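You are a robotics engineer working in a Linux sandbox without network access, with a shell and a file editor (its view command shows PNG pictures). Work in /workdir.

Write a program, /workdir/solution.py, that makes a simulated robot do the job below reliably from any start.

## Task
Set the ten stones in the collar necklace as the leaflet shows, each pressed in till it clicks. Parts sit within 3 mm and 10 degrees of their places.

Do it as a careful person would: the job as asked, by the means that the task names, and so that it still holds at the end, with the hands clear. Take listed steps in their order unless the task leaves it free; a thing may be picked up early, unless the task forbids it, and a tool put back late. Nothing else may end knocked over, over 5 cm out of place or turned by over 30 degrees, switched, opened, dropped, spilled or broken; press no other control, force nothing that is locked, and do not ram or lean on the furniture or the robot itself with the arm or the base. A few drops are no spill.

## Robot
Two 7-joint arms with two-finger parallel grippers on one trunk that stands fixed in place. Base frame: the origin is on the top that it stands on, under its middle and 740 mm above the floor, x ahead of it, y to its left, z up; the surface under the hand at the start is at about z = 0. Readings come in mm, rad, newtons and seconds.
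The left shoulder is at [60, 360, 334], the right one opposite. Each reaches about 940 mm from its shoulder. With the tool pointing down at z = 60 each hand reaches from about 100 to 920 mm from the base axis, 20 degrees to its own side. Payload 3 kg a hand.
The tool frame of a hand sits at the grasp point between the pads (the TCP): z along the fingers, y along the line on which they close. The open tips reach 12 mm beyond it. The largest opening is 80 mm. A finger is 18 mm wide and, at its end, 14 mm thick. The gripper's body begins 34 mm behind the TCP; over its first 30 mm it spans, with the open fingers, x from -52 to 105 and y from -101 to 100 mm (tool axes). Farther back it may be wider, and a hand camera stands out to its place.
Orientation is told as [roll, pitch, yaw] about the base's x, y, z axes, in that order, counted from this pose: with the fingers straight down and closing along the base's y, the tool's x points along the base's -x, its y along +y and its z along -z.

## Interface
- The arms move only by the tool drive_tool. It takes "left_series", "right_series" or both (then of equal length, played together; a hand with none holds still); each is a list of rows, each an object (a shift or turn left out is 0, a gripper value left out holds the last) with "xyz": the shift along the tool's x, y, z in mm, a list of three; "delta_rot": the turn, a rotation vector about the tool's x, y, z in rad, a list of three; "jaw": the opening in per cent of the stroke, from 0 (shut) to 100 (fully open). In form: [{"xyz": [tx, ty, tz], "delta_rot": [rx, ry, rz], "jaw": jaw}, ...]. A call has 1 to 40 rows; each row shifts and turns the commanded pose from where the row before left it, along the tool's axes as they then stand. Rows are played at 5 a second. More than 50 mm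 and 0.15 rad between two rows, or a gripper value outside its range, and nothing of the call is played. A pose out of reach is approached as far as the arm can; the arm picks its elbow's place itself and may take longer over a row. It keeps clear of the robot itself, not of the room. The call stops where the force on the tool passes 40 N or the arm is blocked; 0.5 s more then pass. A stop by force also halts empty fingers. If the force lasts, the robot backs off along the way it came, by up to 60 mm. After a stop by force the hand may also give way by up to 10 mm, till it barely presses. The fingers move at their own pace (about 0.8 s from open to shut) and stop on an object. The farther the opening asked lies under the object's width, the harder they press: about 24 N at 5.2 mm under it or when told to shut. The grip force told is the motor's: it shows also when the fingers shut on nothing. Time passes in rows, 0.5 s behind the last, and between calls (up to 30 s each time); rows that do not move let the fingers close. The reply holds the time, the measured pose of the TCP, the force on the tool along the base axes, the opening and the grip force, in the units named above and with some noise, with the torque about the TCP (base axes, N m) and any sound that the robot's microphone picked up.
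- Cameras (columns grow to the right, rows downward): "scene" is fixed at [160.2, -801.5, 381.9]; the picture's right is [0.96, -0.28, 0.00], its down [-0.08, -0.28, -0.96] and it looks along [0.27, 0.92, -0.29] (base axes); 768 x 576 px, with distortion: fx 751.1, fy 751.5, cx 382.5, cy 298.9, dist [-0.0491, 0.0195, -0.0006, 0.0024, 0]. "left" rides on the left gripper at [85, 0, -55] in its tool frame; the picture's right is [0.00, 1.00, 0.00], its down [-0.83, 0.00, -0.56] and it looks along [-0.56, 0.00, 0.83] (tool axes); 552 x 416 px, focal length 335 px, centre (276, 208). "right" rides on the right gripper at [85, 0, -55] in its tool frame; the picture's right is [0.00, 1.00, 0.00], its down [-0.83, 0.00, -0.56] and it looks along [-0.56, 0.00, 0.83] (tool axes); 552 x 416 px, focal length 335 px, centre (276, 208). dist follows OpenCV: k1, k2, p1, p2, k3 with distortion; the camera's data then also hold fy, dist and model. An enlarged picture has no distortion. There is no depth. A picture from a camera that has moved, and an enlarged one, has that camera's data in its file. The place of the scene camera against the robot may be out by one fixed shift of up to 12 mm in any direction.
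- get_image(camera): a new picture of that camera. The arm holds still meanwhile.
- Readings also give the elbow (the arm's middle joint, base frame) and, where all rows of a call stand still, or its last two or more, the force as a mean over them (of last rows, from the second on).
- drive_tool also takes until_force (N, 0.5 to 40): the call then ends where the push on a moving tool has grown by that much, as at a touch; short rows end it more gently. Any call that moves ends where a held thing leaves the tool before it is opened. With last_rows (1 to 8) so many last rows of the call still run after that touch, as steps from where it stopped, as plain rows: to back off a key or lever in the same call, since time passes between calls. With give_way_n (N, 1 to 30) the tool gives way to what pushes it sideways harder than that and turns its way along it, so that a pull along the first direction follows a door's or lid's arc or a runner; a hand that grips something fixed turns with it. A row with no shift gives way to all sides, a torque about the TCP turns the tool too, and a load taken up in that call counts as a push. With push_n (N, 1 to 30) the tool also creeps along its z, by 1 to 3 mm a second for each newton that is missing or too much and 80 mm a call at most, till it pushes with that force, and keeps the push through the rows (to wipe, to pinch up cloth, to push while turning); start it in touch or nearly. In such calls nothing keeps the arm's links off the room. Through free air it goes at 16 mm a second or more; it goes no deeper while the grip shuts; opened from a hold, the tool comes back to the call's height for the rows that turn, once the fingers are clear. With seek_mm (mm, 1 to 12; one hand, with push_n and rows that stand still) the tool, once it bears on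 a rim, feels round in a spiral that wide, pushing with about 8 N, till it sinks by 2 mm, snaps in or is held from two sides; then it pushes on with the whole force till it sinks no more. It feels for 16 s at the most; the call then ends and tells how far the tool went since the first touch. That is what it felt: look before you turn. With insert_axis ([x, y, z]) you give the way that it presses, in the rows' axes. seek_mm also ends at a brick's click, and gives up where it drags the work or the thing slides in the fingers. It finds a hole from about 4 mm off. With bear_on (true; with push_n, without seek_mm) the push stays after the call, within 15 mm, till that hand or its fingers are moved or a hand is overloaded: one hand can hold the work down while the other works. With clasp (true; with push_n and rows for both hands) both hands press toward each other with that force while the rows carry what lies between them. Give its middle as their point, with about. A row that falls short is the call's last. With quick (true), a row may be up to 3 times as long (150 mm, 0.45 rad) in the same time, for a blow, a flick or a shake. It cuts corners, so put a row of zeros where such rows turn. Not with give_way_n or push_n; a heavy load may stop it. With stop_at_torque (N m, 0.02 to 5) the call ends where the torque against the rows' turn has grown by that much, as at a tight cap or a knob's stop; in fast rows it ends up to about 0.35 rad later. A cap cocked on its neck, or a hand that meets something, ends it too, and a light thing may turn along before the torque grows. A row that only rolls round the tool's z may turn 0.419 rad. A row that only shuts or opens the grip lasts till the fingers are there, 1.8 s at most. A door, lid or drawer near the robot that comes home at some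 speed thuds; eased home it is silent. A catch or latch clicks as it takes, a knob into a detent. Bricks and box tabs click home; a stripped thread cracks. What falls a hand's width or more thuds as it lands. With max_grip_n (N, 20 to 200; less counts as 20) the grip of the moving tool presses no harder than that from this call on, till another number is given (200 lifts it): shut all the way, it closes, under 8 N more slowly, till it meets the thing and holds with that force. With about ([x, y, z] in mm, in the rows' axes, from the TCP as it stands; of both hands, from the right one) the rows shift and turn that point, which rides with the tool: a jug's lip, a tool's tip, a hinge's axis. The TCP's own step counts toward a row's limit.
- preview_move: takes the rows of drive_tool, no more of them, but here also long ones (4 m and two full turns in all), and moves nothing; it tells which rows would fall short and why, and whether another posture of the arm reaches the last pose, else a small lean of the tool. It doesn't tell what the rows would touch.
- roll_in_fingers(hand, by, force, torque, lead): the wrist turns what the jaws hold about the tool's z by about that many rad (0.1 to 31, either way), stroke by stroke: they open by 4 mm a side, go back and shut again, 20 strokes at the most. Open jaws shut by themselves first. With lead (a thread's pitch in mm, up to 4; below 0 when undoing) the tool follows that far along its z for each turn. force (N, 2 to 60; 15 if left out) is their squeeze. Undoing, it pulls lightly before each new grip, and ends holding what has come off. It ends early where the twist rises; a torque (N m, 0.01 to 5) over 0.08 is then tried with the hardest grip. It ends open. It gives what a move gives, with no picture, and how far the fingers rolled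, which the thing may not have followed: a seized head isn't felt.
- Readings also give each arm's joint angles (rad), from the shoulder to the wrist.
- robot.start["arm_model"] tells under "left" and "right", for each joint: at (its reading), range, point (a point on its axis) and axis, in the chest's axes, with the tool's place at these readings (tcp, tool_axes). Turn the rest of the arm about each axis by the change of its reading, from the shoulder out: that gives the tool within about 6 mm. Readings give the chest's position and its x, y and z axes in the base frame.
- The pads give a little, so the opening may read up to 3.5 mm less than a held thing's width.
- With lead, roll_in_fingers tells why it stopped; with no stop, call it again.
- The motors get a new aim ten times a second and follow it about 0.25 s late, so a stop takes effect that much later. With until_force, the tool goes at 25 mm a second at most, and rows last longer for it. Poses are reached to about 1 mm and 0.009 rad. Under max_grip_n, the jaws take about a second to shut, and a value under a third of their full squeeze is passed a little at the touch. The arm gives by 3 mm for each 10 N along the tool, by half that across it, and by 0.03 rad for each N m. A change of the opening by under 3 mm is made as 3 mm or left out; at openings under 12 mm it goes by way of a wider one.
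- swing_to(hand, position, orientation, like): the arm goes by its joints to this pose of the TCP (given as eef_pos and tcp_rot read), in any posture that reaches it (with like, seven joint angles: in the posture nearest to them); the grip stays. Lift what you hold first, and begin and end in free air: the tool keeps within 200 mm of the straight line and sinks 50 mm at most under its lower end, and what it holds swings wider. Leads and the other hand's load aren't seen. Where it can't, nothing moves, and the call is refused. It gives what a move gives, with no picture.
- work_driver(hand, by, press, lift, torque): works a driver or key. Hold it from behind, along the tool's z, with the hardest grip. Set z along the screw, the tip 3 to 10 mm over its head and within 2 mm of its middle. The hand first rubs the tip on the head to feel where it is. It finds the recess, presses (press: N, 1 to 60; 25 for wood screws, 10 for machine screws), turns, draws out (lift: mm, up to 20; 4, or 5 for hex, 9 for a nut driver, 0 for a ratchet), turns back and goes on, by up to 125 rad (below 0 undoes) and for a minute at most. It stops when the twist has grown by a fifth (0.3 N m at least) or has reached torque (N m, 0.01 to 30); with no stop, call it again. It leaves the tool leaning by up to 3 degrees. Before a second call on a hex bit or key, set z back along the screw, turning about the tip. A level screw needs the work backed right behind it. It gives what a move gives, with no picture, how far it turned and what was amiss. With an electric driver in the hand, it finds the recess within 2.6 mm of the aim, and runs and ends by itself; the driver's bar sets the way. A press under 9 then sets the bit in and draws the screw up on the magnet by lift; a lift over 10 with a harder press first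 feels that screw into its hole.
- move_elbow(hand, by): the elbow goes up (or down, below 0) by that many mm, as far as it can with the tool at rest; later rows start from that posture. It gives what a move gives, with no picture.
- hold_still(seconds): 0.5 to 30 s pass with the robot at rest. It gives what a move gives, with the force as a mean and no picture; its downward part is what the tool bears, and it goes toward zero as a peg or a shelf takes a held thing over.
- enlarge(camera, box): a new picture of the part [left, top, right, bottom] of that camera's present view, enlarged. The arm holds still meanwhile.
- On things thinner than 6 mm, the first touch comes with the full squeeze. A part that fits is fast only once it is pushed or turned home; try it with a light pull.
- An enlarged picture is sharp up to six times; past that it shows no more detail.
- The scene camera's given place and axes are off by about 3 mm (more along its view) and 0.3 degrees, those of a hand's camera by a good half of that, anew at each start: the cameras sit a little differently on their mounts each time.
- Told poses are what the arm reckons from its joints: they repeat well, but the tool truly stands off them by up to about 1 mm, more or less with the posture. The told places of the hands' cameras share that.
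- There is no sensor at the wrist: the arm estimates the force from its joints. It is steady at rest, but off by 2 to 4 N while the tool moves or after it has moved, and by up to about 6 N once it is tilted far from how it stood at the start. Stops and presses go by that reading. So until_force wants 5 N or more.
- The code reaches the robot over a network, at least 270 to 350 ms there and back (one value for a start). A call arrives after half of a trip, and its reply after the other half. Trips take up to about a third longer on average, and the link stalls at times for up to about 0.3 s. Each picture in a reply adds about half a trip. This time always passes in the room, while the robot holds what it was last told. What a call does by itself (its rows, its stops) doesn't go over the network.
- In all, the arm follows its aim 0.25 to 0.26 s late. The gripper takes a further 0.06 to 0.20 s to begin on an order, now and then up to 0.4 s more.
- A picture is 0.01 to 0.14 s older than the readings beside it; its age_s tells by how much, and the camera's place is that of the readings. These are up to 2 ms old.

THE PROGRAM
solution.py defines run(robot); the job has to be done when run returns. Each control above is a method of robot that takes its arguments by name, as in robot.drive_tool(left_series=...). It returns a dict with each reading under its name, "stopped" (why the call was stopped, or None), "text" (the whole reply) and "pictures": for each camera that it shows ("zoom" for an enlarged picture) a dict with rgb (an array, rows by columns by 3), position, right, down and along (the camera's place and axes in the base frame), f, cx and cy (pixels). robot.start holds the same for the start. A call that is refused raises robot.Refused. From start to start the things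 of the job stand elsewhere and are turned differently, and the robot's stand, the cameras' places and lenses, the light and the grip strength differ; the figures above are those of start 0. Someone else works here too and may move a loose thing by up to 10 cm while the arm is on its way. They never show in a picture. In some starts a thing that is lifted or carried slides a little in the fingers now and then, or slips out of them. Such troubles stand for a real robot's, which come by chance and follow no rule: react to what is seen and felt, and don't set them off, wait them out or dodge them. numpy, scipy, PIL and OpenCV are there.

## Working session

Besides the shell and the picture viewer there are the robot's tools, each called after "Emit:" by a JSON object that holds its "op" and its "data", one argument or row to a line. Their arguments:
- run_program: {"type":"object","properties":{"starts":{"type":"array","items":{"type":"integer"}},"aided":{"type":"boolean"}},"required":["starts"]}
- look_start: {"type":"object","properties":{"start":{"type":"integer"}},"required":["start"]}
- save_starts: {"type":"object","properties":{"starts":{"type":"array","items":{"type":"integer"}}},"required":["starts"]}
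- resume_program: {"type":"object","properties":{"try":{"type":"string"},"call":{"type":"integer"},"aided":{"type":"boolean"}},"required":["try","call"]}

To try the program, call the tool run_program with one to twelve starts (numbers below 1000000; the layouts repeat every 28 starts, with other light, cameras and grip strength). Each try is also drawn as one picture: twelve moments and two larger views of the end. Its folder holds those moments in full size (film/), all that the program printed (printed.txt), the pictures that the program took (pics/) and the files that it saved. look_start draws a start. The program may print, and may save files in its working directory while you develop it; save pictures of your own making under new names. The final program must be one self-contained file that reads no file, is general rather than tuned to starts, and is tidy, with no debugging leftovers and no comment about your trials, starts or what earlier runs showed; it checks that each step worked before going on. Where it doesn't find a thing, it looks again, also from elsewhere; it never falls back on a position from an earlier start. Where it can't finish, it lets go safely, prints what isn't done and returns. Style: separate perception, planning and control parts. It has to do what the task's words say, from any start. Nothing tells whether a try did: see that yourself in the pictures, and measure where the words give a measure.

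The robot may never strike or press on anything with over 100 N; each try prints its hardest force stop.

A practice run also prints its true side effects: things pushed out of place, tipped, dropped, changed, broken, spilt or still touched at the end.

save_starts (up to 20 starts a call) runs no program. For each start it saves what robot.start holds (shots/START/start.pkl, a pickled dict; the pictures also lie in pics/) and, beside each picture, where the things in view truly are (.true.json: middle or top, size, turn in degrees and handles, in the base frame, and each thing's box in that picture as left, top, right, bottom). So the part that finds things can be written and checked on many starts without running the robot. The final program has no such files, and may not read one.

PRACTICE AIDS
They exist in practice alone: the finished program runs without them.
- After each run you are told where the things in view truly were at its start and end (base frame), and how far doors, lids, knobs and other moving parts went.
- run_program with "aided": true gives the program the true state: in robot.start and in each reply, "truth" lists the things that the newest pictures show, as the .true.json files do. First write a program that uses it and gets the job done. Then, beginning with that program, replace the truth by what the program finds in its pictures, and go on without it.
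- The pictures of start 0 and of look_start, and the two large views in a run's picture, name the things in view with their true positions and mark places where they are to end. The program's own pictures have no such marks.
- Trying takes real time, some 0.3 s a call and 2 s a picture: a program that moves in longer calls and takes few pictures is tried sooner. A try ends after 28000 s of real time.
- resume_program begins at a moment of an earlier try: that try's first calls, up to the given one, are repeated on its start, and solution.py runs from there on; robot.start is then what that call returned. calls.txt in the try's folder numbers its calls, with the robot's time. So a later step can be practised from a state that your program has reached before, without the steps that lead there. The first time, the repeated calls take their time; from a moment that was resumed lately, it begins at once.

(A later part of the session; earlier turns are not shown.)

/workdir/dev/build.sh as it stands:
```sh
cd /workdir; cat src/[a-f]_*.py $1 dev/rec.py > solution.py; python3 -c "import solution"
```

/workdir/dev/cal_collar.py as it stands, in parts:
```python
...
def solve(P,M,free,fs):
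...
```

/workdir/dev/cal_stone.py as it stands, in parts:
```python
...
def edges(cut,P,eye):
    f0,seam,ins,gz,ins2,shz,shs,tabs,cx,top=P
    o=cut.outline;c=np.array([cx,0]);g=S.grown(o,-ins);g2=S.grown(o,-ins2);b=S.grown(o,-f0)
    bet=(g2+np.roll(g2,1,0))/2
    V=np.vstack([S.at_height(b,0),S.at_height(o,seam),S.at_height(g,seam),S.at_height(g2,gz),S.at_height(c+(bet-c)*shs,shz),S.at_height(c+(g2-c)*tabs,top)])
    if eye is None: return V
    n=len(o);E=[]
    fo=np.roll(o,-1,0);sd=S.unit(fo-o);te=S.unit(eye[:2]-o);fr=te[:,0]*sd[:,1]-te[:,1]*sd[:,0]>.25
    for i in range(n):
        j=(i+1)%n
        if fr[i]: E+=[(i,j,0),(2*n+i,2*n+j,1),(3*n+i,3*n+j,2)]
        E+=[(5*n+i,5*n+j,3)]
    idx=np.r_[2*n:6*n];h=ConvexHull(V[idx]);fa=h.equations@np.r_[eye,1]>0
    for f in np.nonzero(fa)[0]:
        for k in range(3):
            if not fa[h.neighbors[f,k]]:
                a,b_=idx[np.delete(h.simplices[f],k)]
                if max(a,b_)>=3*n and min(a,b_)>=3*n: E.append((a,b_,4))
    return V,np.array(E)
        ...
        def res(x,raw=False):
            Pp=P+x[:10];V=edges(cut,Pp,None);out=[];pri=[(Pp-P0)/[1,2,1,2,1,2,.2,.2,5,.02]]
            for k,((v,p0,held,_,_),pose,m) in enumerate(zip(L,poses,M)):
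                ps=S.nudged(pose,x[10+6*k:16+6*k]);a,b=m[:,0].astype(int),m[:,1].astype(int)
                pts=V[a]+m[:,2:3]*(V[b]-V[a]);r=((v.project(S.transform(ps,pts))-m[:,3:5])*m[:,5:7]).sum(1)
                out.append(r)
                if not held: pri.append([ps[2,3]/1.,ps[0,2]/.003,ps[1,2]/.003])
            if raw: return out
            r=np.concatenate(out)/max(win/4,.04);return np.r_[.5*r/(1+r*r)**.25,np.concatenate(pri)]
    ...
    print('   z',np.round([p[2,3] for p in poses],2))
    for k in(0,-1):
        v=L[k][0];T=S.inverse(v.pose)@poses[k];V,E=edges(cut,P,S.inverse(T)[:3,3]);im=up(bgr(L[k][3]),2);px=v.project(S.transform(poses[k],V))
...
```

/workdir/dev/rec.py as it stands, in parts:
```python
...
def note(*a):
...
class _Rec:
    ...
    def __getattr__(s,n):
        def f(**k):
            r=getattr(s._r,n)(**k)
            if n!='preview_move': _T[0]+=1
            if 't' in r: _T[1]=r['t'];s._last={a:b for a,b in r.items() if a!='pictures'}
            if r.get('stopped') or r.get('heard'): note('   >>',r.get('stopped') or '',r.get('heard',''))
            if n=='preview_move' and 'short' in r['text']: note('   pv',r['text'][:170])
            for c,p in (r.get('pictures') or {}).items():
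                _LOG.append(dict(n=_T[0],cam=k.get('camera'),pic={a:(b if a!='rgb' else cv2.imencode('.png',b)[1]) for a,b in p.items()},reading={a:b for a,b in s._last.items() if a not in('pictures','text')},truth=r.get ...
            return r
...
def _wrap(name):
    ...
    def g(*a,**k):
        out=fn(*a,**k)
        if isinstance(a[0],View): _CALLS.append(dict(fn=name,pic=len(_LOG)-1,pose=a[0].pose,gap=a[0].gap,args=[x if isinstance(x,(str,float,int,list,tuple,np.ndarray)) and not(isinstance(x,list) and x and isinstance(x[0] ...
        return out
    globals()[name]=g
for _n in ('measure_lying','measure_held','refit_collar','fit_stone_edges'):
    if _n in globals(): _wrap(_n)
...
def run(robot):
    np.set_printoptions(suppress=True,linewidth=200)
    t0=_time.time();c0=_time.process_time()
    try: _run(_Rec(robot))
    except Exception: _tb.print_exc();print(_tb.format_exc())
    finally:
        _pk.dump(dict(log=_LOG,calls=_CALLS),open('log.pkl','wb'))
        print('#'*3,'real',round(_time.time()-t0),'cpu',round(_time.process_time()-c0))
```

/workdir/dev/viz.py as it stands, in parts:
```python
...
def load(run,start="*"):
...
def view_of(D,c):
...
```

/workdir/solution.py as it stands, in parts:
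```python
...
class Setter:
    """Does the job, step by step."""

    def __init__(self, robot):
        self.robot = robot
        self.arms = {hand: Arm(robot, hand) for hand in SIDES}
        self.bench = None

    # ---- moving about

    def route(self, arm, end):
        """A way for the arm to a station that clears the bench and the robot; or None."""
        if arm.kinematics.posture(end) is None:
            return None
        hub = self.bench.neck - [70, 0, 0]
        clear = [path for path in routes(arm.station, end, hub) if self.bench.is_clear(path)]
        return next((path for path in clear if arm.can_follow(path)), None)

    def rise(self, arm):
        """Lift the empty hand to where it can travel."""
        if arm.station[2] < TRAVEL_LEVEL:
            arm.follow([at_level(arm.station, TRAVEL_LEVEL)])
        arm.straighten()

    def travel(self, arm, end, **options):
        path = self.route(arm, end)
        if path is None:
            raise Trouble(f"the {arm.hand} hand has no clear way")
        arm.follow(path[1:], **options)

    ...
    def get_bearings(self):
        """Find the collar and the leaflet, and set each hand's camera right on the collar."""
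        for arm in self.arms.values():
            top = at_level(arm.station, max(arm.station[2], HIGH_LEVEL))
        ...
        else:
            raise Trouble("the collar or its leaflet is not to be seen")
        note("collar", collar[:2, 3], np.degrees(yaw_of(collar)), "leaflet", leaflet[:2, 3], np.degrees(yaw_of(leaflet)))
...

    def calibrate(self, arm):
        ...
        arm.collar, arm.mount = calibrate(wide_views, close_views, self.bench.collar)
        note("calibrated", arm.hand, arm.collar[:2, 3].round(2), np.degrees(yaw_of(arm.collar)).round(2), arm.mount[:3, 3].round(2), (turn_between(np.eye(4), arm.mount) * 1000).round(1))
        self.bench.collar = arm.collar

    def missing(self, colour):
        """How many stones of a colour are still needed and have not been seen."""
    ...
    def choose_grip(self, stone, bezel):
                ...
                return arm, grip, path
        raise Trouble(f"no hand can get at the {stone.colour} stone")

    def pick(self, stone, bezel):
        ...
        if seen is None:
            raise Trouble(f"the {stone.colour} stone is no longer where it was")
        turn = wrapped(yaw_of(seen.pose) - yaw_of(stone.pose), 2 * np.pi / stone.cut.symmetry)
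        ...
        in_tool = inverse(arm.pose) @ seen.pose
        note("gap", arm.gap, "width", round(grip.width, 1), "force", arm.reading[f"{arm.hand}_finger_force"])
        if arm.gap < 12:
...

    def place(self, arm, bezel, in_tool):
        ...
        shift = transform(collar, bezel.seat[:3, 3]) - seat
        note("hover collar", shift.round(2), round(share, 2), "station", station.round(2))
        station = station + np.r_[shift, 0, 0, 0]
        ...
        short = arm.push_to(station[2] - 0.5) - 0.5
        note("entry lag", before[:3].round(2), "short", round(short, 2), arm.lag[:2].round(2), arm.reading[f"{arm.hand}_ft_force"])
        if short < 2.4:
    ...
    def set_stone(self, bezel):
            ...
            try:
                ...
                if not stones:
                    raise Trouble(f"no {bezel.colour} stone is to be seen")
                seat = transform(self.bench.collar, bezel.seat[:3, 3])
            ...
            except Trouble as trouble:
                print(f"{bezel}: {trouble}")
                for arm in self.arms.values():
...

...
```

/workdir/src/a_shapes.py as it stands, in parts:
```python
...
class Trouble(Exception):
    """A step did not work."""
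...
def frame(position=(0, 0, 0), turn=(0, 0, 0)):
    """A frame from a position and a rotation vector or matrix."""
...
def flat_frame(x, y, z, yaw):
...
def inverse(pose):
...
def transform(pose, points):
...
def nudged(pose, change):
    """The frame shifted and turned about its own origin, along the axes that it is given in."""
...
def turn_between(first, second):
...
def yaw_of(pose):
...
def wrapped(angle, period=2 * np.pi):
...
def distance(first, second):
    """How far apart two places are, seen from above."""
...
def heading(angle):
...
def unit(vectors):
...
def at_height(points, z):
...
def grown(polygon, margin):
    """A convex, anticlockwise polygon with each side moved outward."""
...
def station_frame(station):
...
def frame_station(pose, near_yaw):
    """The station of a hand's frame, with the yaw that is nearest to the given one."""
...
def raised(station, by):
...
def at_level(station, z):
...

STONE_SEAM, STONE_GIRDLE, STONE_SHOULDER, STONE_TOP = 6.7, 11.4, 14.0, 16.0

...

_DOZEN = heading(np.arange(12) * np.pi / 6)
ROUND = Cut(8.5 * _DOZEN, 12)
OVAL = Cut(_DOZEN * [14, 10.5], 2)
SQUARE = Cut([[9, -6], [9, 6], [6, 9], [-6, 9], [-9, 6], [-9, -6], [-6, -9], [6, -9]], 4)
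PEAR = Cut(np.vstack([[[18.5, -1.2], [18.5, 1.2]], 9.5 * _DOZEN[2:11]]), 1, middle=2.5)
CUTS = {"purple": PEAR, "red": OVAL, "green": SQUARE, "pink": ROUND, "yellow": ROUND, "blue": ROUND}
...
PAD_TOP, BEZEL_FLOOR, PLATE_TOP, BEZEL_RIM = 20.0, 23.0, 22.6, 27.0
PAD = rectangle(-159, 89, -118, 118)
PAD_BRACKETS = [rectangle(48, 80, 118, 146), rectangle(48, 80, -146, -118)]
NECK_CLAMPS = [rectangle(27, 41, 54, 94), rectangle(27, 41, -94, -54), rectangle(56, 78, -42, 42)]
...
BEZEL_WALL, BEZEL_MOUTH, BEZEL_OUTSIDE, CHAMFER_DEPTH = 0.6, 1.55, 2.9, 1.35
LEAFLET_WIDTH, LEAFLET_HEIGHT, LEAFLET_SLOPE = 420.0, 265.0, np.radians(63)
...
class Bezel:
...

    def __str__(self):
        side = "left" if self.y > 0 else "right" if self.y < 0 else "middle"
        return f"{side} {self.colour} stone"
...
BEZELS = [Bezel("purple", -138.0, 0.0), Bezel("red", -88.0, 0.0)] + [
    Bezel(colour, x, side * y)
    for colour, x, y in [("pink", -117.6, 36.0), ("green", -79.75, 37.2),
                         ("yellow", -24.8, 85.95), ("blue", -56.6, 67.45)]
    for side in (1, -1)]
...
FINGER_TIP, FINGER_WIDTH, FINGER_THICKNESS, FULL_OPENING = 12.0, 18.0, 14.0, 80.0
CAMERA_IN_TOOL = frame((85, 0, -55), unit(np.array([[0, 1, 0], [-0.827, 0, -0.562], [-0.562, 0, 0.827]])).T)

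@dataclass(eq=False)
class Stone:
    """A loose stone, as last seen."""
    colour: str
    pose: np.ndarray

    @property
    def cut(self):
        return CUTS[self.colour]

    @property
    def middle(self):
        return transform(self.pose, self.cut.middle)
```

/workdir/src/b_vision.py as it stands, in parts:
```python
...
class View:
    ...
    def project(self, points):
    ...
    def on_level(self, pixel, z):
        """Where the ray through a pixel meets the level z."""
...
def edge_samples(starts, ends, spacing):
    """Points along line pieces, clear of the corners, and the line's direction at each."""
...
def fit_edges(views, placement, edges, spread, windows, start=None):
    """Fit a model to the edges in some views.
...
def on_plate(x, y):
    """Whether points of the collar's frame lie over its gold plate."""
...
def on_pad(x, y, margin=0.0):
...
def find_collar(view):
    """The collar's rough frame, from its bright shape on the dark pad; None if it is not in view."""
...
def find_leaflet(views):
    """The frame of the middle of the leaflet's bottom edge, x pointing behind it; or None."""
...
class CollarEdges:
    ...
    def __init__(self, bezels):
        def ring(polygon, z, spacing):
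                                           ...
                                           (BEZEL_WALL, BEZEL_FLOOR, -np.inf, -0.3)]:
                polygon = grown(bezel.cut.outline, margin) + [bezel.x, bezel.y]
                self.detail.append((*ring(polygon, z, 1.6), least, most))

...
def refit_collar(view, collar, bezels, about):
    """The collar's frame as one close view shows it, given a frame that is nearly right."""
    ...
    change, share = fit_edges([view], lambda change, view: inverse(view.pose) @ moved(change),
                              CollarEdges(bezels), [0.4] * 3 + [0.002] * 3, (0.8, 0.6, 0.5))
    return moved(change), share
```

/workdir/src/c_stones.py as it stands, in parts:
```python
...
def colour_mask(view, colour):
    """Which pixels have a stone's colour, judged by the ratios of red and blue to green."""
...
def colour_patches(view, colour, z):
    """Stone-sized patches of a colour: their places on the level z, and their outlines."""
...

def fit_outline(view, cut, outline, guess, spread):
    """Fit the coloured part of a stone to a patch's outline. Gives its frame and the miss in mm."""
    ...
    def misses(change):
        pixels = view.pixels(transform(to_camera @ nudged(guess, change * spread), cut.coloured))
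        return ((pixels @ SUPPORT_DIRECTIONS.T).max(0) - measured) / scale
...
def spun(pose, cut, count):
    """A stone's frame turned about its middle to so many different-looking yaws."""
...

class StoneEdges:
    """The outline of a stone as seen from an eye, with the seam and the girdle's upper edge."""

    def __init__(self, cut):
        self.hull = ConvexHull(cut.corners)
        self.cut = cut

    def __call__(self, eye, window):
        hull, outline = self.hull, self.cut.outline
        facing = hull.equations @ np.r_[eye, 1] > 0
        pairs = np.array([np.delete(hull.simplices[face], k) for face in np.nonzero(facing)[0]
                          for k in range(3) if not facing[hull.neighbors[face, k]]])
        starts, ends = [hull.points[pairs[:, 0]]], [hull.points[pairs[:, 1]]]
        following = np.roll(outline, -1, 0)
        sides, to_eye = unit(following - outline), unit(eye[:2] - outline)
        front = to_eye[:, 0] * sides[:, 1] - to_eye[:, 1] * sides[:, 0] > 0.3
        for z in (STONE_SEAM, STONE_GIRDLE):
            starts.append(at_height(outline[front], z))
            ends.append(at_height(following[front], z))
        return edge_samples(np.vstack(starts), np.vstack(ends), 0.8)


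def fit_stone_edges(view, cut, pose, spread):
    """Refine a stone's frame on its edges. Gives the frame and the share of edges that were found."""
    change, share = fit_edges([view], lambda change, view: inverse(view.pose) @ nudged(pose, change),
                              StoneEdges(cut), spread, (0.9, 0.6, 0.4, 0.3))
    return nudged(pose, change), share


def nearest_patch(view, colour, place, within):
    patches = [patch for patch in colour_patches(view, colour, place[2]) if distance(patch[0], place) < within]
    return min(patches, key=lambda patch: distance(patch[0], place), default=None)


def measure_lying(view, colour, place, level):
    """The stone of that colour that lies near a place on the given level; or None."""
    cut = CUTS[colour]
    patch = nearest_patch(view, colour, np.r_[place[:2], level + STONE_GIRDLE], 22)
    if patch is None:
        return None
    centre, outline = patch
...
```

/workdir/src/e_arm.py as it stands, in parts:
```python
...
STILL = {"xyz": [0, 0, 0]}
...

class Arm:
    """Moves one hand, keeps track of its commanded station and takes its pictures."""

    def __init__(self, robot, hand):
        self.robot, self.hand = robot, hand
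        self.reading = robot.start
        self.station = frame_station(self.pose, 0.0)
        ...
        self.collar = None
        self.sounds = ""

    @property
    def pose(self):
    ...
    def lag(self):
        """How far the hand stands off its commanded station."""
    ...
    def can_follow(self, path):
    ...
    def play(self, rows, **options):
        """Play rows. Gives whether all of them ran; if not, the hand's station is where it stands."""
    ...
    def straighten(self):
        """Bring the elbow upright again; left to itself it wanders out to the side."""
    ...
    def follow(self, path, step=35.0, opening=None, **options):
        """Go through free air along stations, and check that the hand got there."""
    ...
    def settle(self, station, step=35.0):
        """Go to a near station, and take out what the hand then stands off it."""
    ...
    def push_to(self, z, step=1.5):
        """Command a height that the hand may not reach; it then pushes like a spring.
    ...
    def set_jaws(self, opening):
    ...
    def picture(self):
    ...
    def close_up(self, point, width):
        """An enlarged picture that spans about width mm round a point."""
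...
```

```bash
cd /workdir && python3 - <<'EOF'
s=open('dev/cal_stone.py').read()
s=s.replace("    for k in(0,-1):","""    G={}
    for l,p in zip(L,poses):
        if not l[2]: G.setdefault((l[4],round(p[0,3]/15+.3),round(p[1,3]/15+.3)),[]).append((l[0].pose[:3,3],p[:3,3]))
    for key,g in G.items():
        if len(g)<4: continue
        C=np.array([a for a,b in g]);d=S.unit(np.array([b for a,b in g])-C)
        A=sum(np.eye(3)-np.outer(u,u) for u in d);X=np.linalg.solve(A,sum((np.eye(3)-np.outer(u,u))@c for u,c in zip(d,C)))
        print('   ',key[0],len(g),'triangulated',X,'scale',np.round(np.linalg.norm(X-C,axis=1)/np.linalg.norm(np.array([b for a,b in g])-C,axis=1),4),'miss',np.round([np.linalg.norm(np.cross(X-c,u)) for u,c in zip(d,C)],2))
    for k in(0,-1):""")
open('dev/cal_stone.py','w').write(s)
EOF
python3 dev/cal_stone.py | grep -v '   z'
```

```text
pink 28 {'foot0': -0.117, 'seam': 5.402, 'inset': 0.11, 'girdle': 10.744, 'ins2': 0.081, 'sh_z': 13.109, 'sh_s': 0.848, 'tab_s': 0.533, 'cx': -0.019, 'top': 15.996} [(744, 0.006), (563, 0.012), (730, 0.012), (173, 0.078), (1261, 0.011)]
    pink 7 triangulated [402.916  95.658   1.03 ] scale [0.991 0.992 0.993 0.993 0.992 0.992 0.991] miss [0.1  0.1  0.06 0.09 0.11 0.12 0.16]
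    blue 7 triangulated [313.077 173.039   1.094] scale [0.991 0.99  0.988 0.988 0.988 0.988 0.99 ] miss [0.3  0.33 0.21 0.24 0.27 0.29 0.43]
    pink 7 triangulated [456.021 209.198   1.148] scale [0.993 0.992 0.993 0.992 0.991 0.992 0.993] miss [0.61 0.2  0.39 0.1  0.23 0.31 0.25]
    yellow 7 triangulated [517.159 220.05    0.865] scale [0.987 0.989 0.994 0.991 0.992 0.992 0.994] miss [0.84 0.45 0.45 0.15 0.23 0.19 0.24]
purple 16 {'foot0': -0.075, 'seam': 5.422, 'inset': 0.128, 'girdle': 10.758, 'ins2': 0.105, 'sh_z': 13.481, 'sh_s': 0.827, 'tab_s': 0.424, 'cx': 3.424, 'top': 15.989} [(533, 0.008), (463, 0.02), (475, 0.013), (133, 0.047), (808, 0.021)]
    purple 7 triangulated [333.854 166.398   1.122] scale [0.991 0.993 0.992 0.993 0.993 0.993 0.993] miss [0.13 0.08 0.03 0.08 0.1  0.03 0.08]
    purple 7 triangulated [331.434 127.158   0.968] scale [0.989 0.997 0.997 0.996 0.991 0.993 0.996] miss [0.16 0.35 0.29 0.09 0.26 0.04 0.38]
green 3 {'foot0': -0.038, 'seam': 5.527, 'inset': 0.128, 'girdle': 10.934, 'ins2': 0.105, 'sh_z': 13.572, 'sh_s': 0.825, 'tab_s': 0.53, 'cx': -0.186, 'top': 15.997} [(120, 0.005), (90, 0.007), (107, 0.012), (30, 0.04), (142, 0.018)]
red 6 {'foot0': -0.091, 'seam': 5.4, 'inset': 0.118, 'girdle': 10.674, 'ins2': 0.121, 'sh_z': 14.044, 'sh_s': 0.831, 'tab_s': 0.519, 'cx': -1.152, 'top': 15.998} [(232, 0.004), (159, 0.005), (218, 0.008), (54, 0.032), (245, 0.015)]
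    red 6 triangulated [ 427.313 -212.497    1.134] scale [0.993 0.995 0.994 0.995 0.994 0.993] miss [0.13 0.04 0.16 0.09 0.16 0.11]
```

View /workdir/dev/a.png

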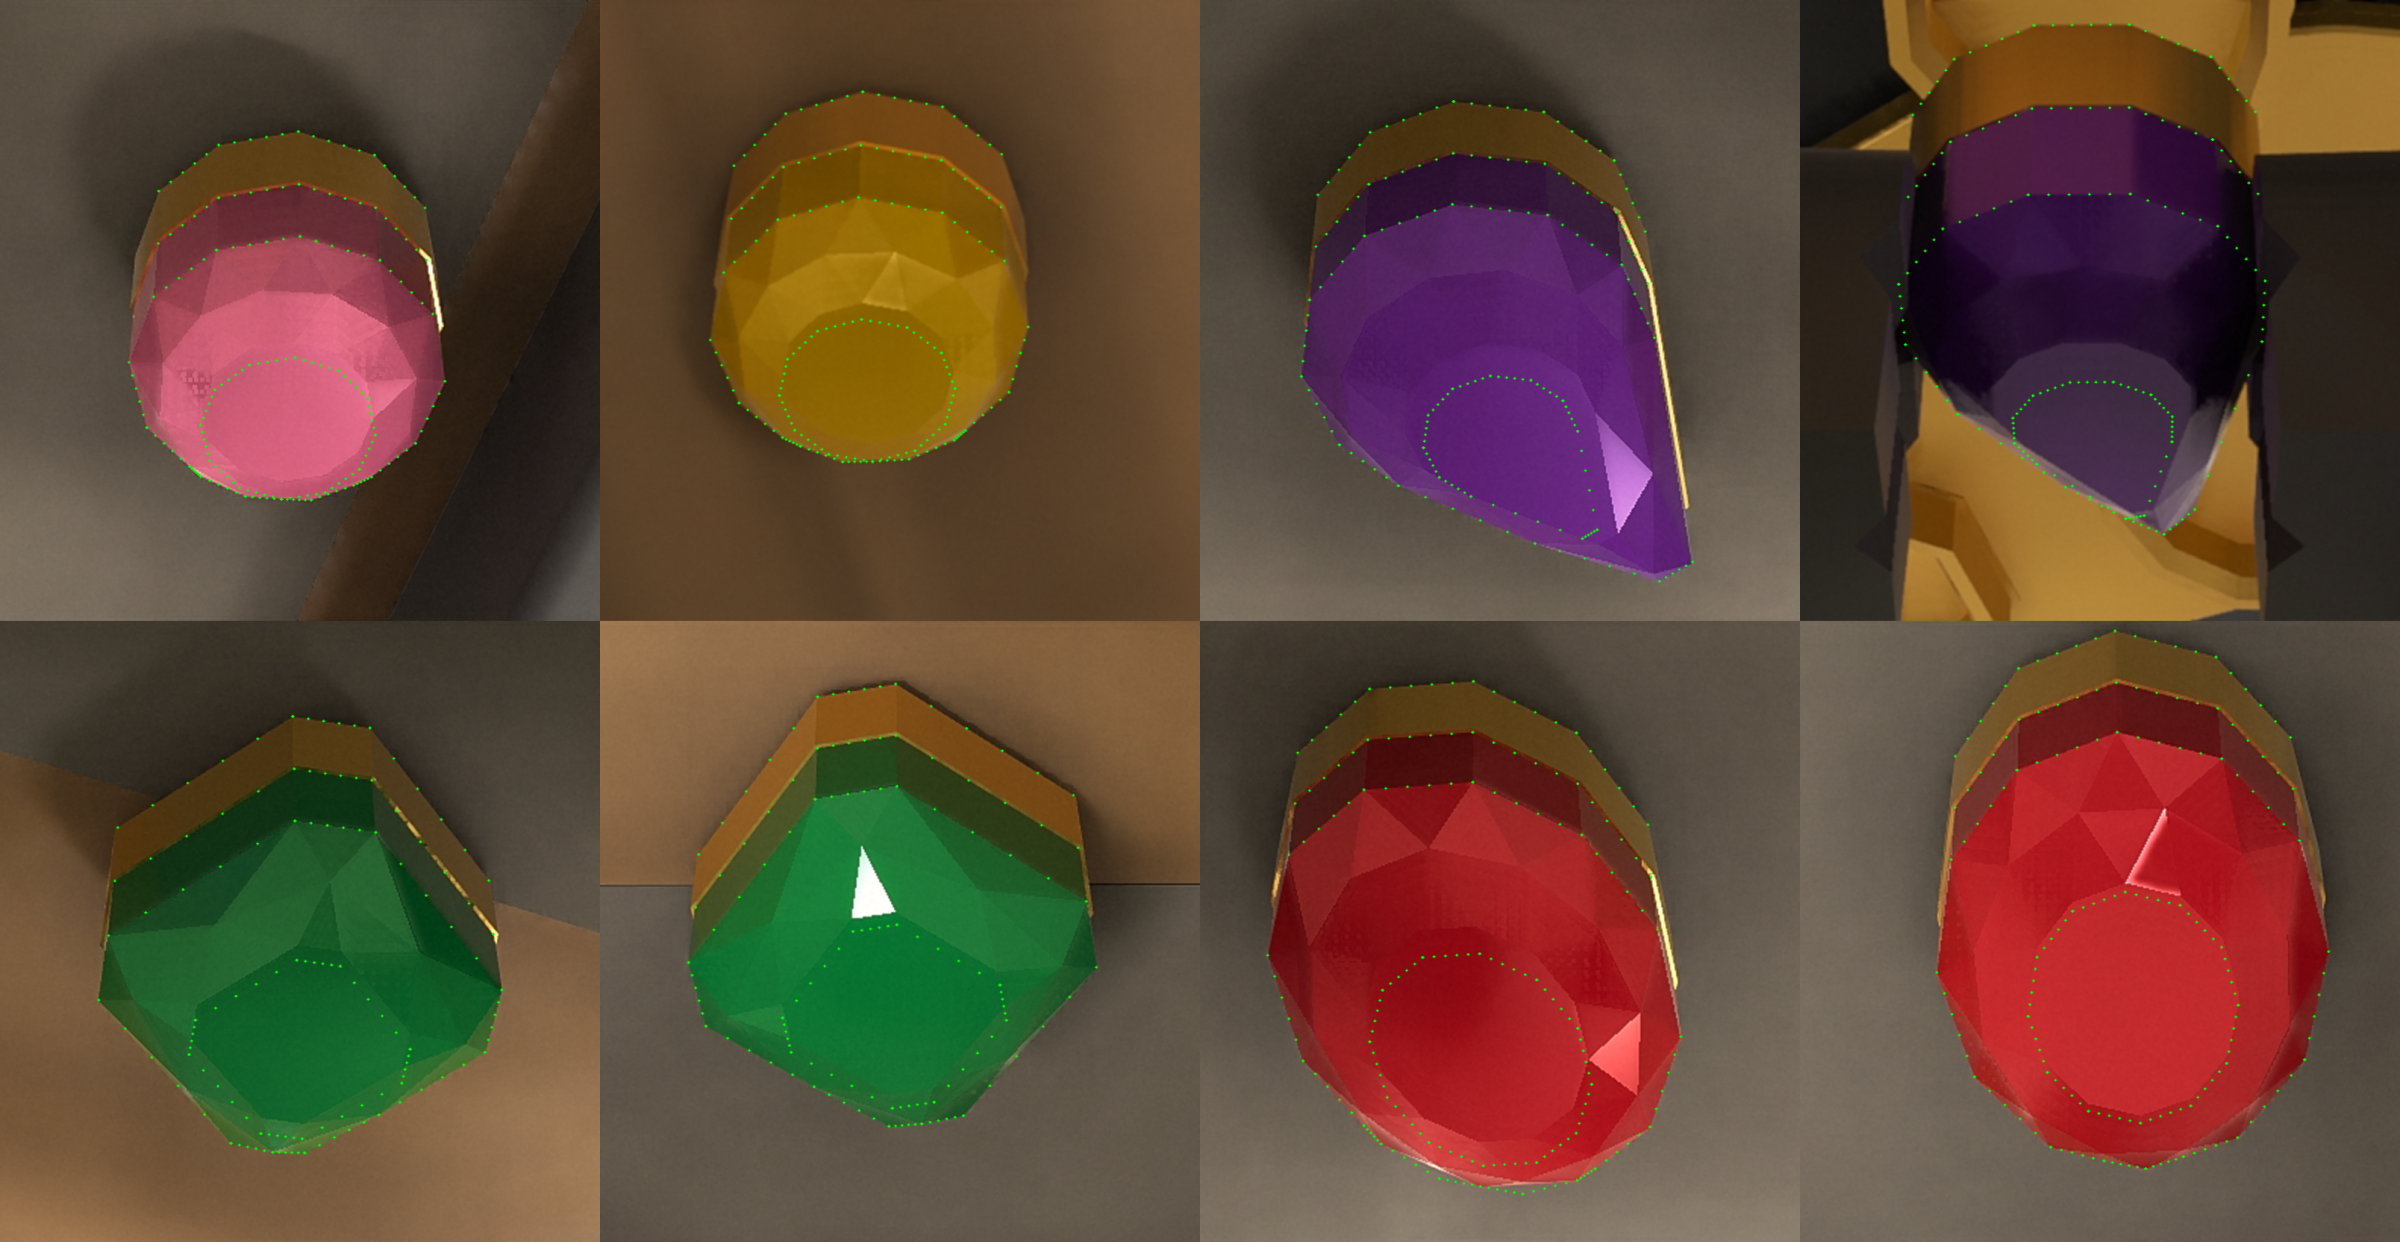

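```bash
cd /workdir && sed -i 's/S.at_height(b,0)/S.at_height(b,1.0)/; s/P0=np.array(.*/P0=np.array([0.0,6.4,0.2,11.7,0.2,14.2,.83,.55,0,16.])/; s|\[1,2,1,2,1,2,.2,.2,5,.02\]|[.001,2,1,2,1,2,.2,.2,5,.5]|' dev/cal_stone.py && python3 dev/cal_stone.py
```

```text
pink 28 {'foot0': -0.0, 'seam': 6.389, 'inset': 0.201, 'girdle': 11.67, 'ins2': 0.174, 'sh_z': 14.11, 'sh_s': 0.84, 'tab_s': 0.532, 'cx': -0.0, 'top': 15.394} [(744, 0.008), (578, 0.012), (739, 0.012), (866, 0.015), (1198, 0.01)]
   z [ 0.32  0.32  0.41  0.61  0.3   0.28  0.29  0.37  0.16 -0.01  0.05  0.05 -0.01  0.22  0.51  0.54  0.75  0.51  0.41  0.54  0.54  0.44  0.11  0.5   0.16  0.25  0.31  0.41]
    pink 7 triangulated [402.915  95.657  -0.023] scale [1.003 1.003 1.004 1.005 1.003 1.003 1.002] miss [0.1  0.1  0.06 0.09 0.11 0.12 0.15]
    blue 7 triangulated [313.075 173.037   0.045] scale [1.003 1.002 1.    1.    1.    1.    1.001] miss [0.3  0.32 0.2  0.23 0.26 0.29 0.43]
    pink 7 triangulated [456.021 209.197   0.095] scale [1.004 1.004 1.005 1.004 1.002 1.003 1.004] miss [0.61 0.2  0.39 0.1  0.23 0.31 0.25]
    yellow 7 triangulated [517.036 220.041   0.035] scale [1.005 1.001 1.003 1.001 1.002 1.002 1.004] miss [0.54 0.31 0.28 0.07 0.22 0.23 0.35]
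purple 16 {'foot0': -0.0, 'seam': 6.375, 'inset': 0.2, 'girdle': 11.674, 'ins2': 0.173, 'sh_z': 13.986, 'sh_s': 0.857, 'tab_s': 0.531, 'cx': 4.087, 'top': 15.408} [(526, 0.007), (462, 0.021), (470, 0.012), (638, 0.012), (766, 0.018)]
   z [-0.04  0.29  0.21  0.3   0.21  0.15  0.18  0.48  0.47  0.47  0.32  0.04  0.17  0.3  43.87 36.75]
    purple 7 triangulated [333.858 166.401   0.125] scale [0.999 1.001 1.001 1.001 1.001 1.    1.   ] miss [0.13 0.07 0.04 0.07 0.1  0.04 0.09]
    purple 7 triangulated [331.413 127.163  -0.002] scale [1.004 1.005 1.004 1.003 1.    1.001 1.003] miss [0.23 0.34 0.29 0.1  0.25 0.04 0.4 ]
green 3 {'foot0': -0.0, 'seam': 6.381, 'inset': 0.19, 'girdle': 11.643, 'ins2': 0.201, 'sh_z': 14.308, 'sh_s': 0.821, 'tab_s': 0.554, 'cx': -0.043, 'top': 15.818} [(120, 0.005), (92, 0.007), (97, 0.008), (72, 0.017), (126, 0.017)]
   z [0.01 0.13 0.17]
red 6 {'foot0': -0.0, 'seam': 6.395, 'inset': 0.195, 'girdle': 11.643, 'ins2': 0.195, 'sh_z': 14.174, 'sh_s': 0.828, 'tab_s': 0.528, 'cx': -0.026, 'top': 15.377} [(222, 0.006), (160, 0.004), (218, 0.009), (292, 0.013), (305, 0.021)]
   z [0.17 0.37 0.21 0.24 0.15 0.11]
    red 6 triangulated [ 427.311 -212.499    0.113] scale [1.    1.002 1.    1.001 1.001 1.   ] miss [0.13 0.04 0.15 0.09 0.15 0.11]
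```

```bash
cd /workdir && python3 - <<'EOF'
p='src/a_shapes.py';s=open(p).read()
a=s.index('STONE_SEAM, STONE_GIRDLE');b=s.index('_DOZEN = ')
s=s[:a]+'''STONE_FOOT, STONE_SEAM, STONE_GIRDLE, STONE_SHOULDER, STONE_TOP = 1.0, 6.4, 11.67, 14.15, 16.0


class Cut:
    """A stone's shape: a gold foot under a coloured gem. Its origin is under the foot."""

    def __init__(self, outline, symmetry, centre=0.0, table=(0.53, 15.4)):
        self.outline = np.array(outline, float)
        self.symmetry = symmetry
        self.middle = np.array([centre, 0, STONE_TOP / 2])
        gem, centre = grown(self.outline, -0.2), self.middle[:2]
        self.foot = at_height(self.outline, STONE_FOOT)
        self.seam, self.girdle = at_height(gem, STONE_SEAM), at_height(gem, STONE_GIRDLE)
        shoulder = at_height(centre + ((gem + np.roll(gem, 1, 0)) / 2 - centre) * 0.835, STONE_SHOULDER)
        self.table = at_height(centre + (gem - centre) * table[0], table[1])
        self.gem = ConvexHull(np.vstack([self.seam, self.girdle, shoulder, self.table]))


'''+s[b:]
s=s.replace("[-6, -9], [6, -9]], 4)","[-6, -9], [6, -9]], 4,\n             table=(0.555, 15.8))").replace("1, middle=2.5)","1, centre=4.1)")
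a=s.index('@dataclass(eq=False)\nclass Stone')
s=s[:a]+'''@dataclass(eq=False)
class Stone:
    """A loose stone, as last seen. Of one that is only sighted, the pose gives just the place."""
    colour: str
    pose: np.ndarray
    measured: bool = True

    @property
    def cut(self):
        return CUTS[self.colour]

    @property
    def middle(self):
        return transform(self.pose, self.cut.middle)
'''
open(p,'w').write(s)

p='src/c_stones.py';s=open(p).read()
s=s.replace("cut.coloured))","cut.gem.points))")
a=s.index('class StoneEdges');
s=s[:a]+'''class StoneEdges:
    """The edges of a stone that show from an eye: its rings and the outline of its crown."""

    def __init__(self, cut, foot_shows=True):
        self.cut = cut
        self.rings = [cut.seam, cut.girdle] + [cut.foot] * foot_shows

    def __call__(self, eye, window):
        gem, outline = self.cut.gem, self.cut.outline
        facing = gem.equations @ np.r_[eye, 1] > 0
        faces, corners = np.nonzero(facing[:, None] & ~facing[gem.neighbors])
        ends = gem.points[np.array([gem.simplices[faces, (corners + k) % 3] for k in (1, 2)])]
        pieces = [ends[:, (ends[..., 2] > STONE_SEAM).all(0)]]
        sides, to_eye = unit(np.roll(outline, -1, 0) - outline), unit(eye[:2] - outline)
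        front = to_eye[:, 0] * sides[:, 1] - to_eye[:, 1] * sides[:, 0] > 0.3
        pieces += [np.stack([ring, np.roll(ring, -1, 0)])[:, front] for ring in self.rings]
        if window < 0.5 and eye[2] > STONE_TOP:
            pieces.append(np.stack([self.cut.table, np.roll(self.cut.table, -1, 0)]))
        return edge_samples(*np.concatenate(pieces, 1), 0.8)


def fit_stone_edges(view, cut, pose, spread, foot_shows=True):
    """Refine a stone's frame on its edges. Gives the frame and the share of edges that were found."""
    change, share = fit_edges([view], lambda change, view: inverse(view.pose) @ nudged(pose, change),
                              StoneEdges(cut, foot_shows), spread, (1.2, 0.8, 0.5, 0.3, 0.25))
    return nudged(pose, change), share


def nearest_patch(view, colour, place, within):
    patches = [patch for patch in colour_patches(view, colour, place[2]) if distance(patch[0], place) < within]
    return min(patches, key=lambda patch: distance(patch[0], place), default=None)


def measure_lying(view, colour, place, level):
    """The stone of that colour that stands upright near a place on the given level; or None."""
    cut = CUTS[colour]
    patch = nearest_patch(view, colour, np.r_[place[:2], level + STONE_GIRDLE], 22)
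    if patch is None:
        return None
    centre, outline = patch
    upright = frame(np.r_[centre[:2] - cut.middle[:2], level])
    pose, miss = min((fit_outline(view, cut, outline, guess, [10, 10, 0.3, 0.005, 0.005, 2])
                      for guess in spun(upright, cut, max(8 // cut.symmetry, 2))), key=lambda fit: fit[1])
    fine, share = fit_stone_edges(view, cut, pose, [1.5, 1.5, 0.1, 0.005, 0.005, 0.15])
    note("lying", colour, pose[:3, 3].round(1), np.degrees(yaw_of(pose)).round(1), round(miss, 2), "fine", (fine - pose)[:3, 3].round(1), np.degrees(turn_between(pose, fine)).round(1), round(share, 2))
    if share > 0.35:
        pose = fine
    return Stone(colour, flat_frame(*pose[:2, 3], level, yaw_of(pose))) if miss < 0.5 or share > 0.45 else None


def measure_held(view, colour, expected):
    """The frame of the stone between the fingers; or None if it does not show clearly."""
    cut, spread = CUTS[colour], [1.5, 1.5, 1.5, 0.05, 0.05, 0.15]
    guesses = [expected]
    patch = nearest_patch(view, colour, transform(expected, [0, 0, STONE_GIRDLE]), 20)
    if patch is not None:
        guesses += [fit_outline(view, cut, patch[1], guess, [3, 3, 1.0, 0.1, 0.1, 0.3])[0]
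                    for guess in spun(expected, cut, max(8 // cut.symmetry, 2))]
    fits = [fit_stone_edges(view, cut, guess, spread) for guess in guesses]
    pose, share = max(fits, key=lambda fit: fit[1])
    note("held", colour, (pose - expected)[:3, 3].round(2), np.degrees(turn_between(expected, pose)).round(1), np.round([fit[1] for fit in fits], 2))
    return pose if share > 0.3 else None


def is_seated(view, bezel, collar):
    """Whether a close view shows the right stone sitting level in a bezel."""
    seat = collar @ bezel.seat
    pose, share = fit_stone_edges(view, bezel.cut, seat, [0.7, 0.7, 0.7, 0.03, 0.03, 0.1], foot_shows=False)
    pixels = view.project(transform(seat, np.vstack([bezel.cut.girdle, bezel.cut.table])))
    gem = cv2.fillConvexPoly(np.zeros(view.size[::-1], np.uint8), cv2.convexHull(pixels.astype(np.int32)), 1)
    coloured = colour_mask(view, bezel.colour)[gem > 0].sum() / max(gem.sum(), 1)
    note("seated", bezel, (pose - seat)[:3, 3].round(2), np.degrees(turn_between(seat, pose)).round(1), round(share, 2), round(coloured, 2))
    return (coloured > 0.35 and share > 0.2 and np.linalg.norm((pose - seat)[:3, 3]) < 2.5
            and np.linalg.norm(turn_between(seat, pose)[:2]) < 0.1)
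'''
open(p,'w').write(s)
EOF
cat > src/d_plan.py <<'EOF'


# ======================================================================================
# Planning: reach and clearance
# ======================================================================================

SIDES = {"left": 1, "right": -1}
SHOULDERS = {"left": (60.0, 360.0), "right": (60.0, -360.0)}
WRIST_RANGE = (-3.55, 1.98)
TRAVEL_LEVEL, HIGH_LEVEL = 72.0, 330.0
GRIP_HEIGHT = STONE_SEAM + FINGER_TIP


def wrist_angle(hand, station):
    """About where the last joint stands at a station."""
    x, y = station[:2] - SHOULDERS[hand]
    return SIDES[hand] * (station[5] - np.arctan2(y, x))


def wound(hand, pose):
    """The station of a frame with the winding that suits the wrist, or None if none does."""
    station = frame_station(pose, 0.0)
    angle = wrist_angle(hand, station)
    middle = np.mean(WRIST_RANGE)
    station[5] += SIDES[hand] * (middle + wrapped(angle - middle) - angle)
    return station if WRIST_RANGE[0] < wrist_angle(hand, station) < WRIST_RANGE[1] else None


class Kinematics:
    """An arm's joints, from the robot's own model of them."""

    def __init__(self, start, hand):
        model = start["arm_model"][hand]
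        self.hand = hand
        self.chest = frame(start["chest position"], np.transpose(start["chest axes"]))
        self.readings, self.ranges = np.array(model["at"]), np.array(model["range"])
        self.points, self.axes = np.array(model["point"]), unit(np.array(model["axis"]))
        self.tool = frame(model["tcp"], Rotation.from_matrix(np.transpose(model["tool_axes"])).as_matrix())

    def forward(self, joints):
        """The tool's frame, and a point and the direction of each joint's axis."""
        turns = Rotation.from_rotvec(self.axes * (joints - self.readings)[:, None]).as_matrix()
        link, points, axes = self.chest, [], []
        for point, axis, turn in zip(self.points, self.axes, turns):
            points.append(transform(link, point))
            axes.append(link[:3, :3] @ axis)
            link = link @ frame(point - turn @ point, turn)
        return link @ self.tool, np.array(points), np.array(axes)

    def posture(self, station):
        """The joint angles for a station with the elbow upright, or None if it is out of reach."""
        goal, wrist = station_frame(station), wrist_angle(self.hand, station)
        joints = np.array([wrist - SIDES[self.hand] * station[5], 0, 0, 2.4, 0, 0.8, wrist])
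        free = [0, 1, 3, 4, 5, 6]
        for _ in range(25):
            tool, points, axes = self.forward(joints)
            miss = np.r_[(goal - tool)[:3, 3] / 300, tool[:3, :3] @ turn_between(tool, goal)]
            if np.linalg.norm(miss) < 1e-3:
                within = (joints > self.ranges[:, 0] + 0.05) & (joints < self.ranges[:, 1] - 0.05)
                return joints if within.all() else None
            slopes = np.hstack([np.cross(axes, tool[:3, 3] - points) / 300, axes])[free].T
            step = np.linalg.solve(slopes.T @ slopes + 1e-4 * np.eye(6), slopes.T @ miss)
            joints[free] += step * min(1, 0.5 / np.abs(step).max())
        return None


def box_points(x0, x1, y0, y1, z0, z1, spacing=15.0):
    axes = [np.linspace(low, high, int(abs(high - low) / spacing) + 2)
            for low, high in ((x0, x1), (y0, y1), (z0, z1))]
    return np.stack(np.meshgrid(*axes), -1).reshape(-1, 3)


HAND_BODY = np.vstack([box_points(-52, 35, -101, 101, -34, -110), box_points(35, 105, -25, 25, -34, -75),
                       box_points(-62, 62, -62, 62, -110, -260)])
FINGER_SPAN = box_points(-FINGER_WIDTH / 2, FINGER_WIDTH / 2, -35, 35, -34, FINGER_TIP)


def finger_points(opening):
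    half = box_points(-FINGER_WIDTH / 2, FINGER_WIDTH / 2, opening / 2, opening / 2 + FINGER_THICKNESS,
                      FINGER_TIP - 8, FINGER_TIP, spacing=4.0)
    return np.vstack([half, half * [1, -1, 1]])


def prism_gap(points, polygon, top):
    """About how far points stay off an upright, convex prism."""
    sides = unit(np.roll(polygon, -1, 0) - polygon)
    offsets = points[:, None, :2] - polygon
    outside = (offsets[..., 0] * sides[:, 1] - offsets[..., 1] * sides[:, 0]).max(1)
    return np.maximum(outside, points[:, 2] - top).min()


def steps_between(start, end, longest_shift, largest_turn):
    count = int(np.ceil(max(np.linalg.norm((end - start)[:3]) / longest_shift,
                            np.linalg.norm((end - start)[3:]) / largest_turn, 1)))
    return [start + (end - start) * (k + 1) / count for k in range(count)]


class Bench:
    """What is known of the bench, and how far a hand stays off it."""

    def __init__(self, collar, leaflet):
        self.collar, self.leaflet = collar, leaflet
        self.loose, self.filled = [], []

    @property
    def neck(self):
        """The free, level place on the pad in the middle of the neck."""
        return transform(self.collar, [-12, 0, PAD_TOP])

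    @property
    def empty(self):
        return [bezel for bezel in BEZELS if bezel not in self.filled]

    def level_at(self, place):
        x, y, _ = transform(inverse(self.collar), np.r_[place[:2], 0])
        return PLATE_TOP if on_plate(x, y) else PAD_TOP if on_pad(x, y) else 0.0

    def may_hold_stone(self, place):
        """Whether a place is on this job's part of the bench, and neither a set stone nor a picture."""
        behind, sideways, _ = transform(inverse(self.leaflet), place)
        if behind > 0 and abs(sideways) < LEAFLET_WIDTH / 2 + behind:
            return False
        x, y, _ = transform(inverse(self.collar), place)
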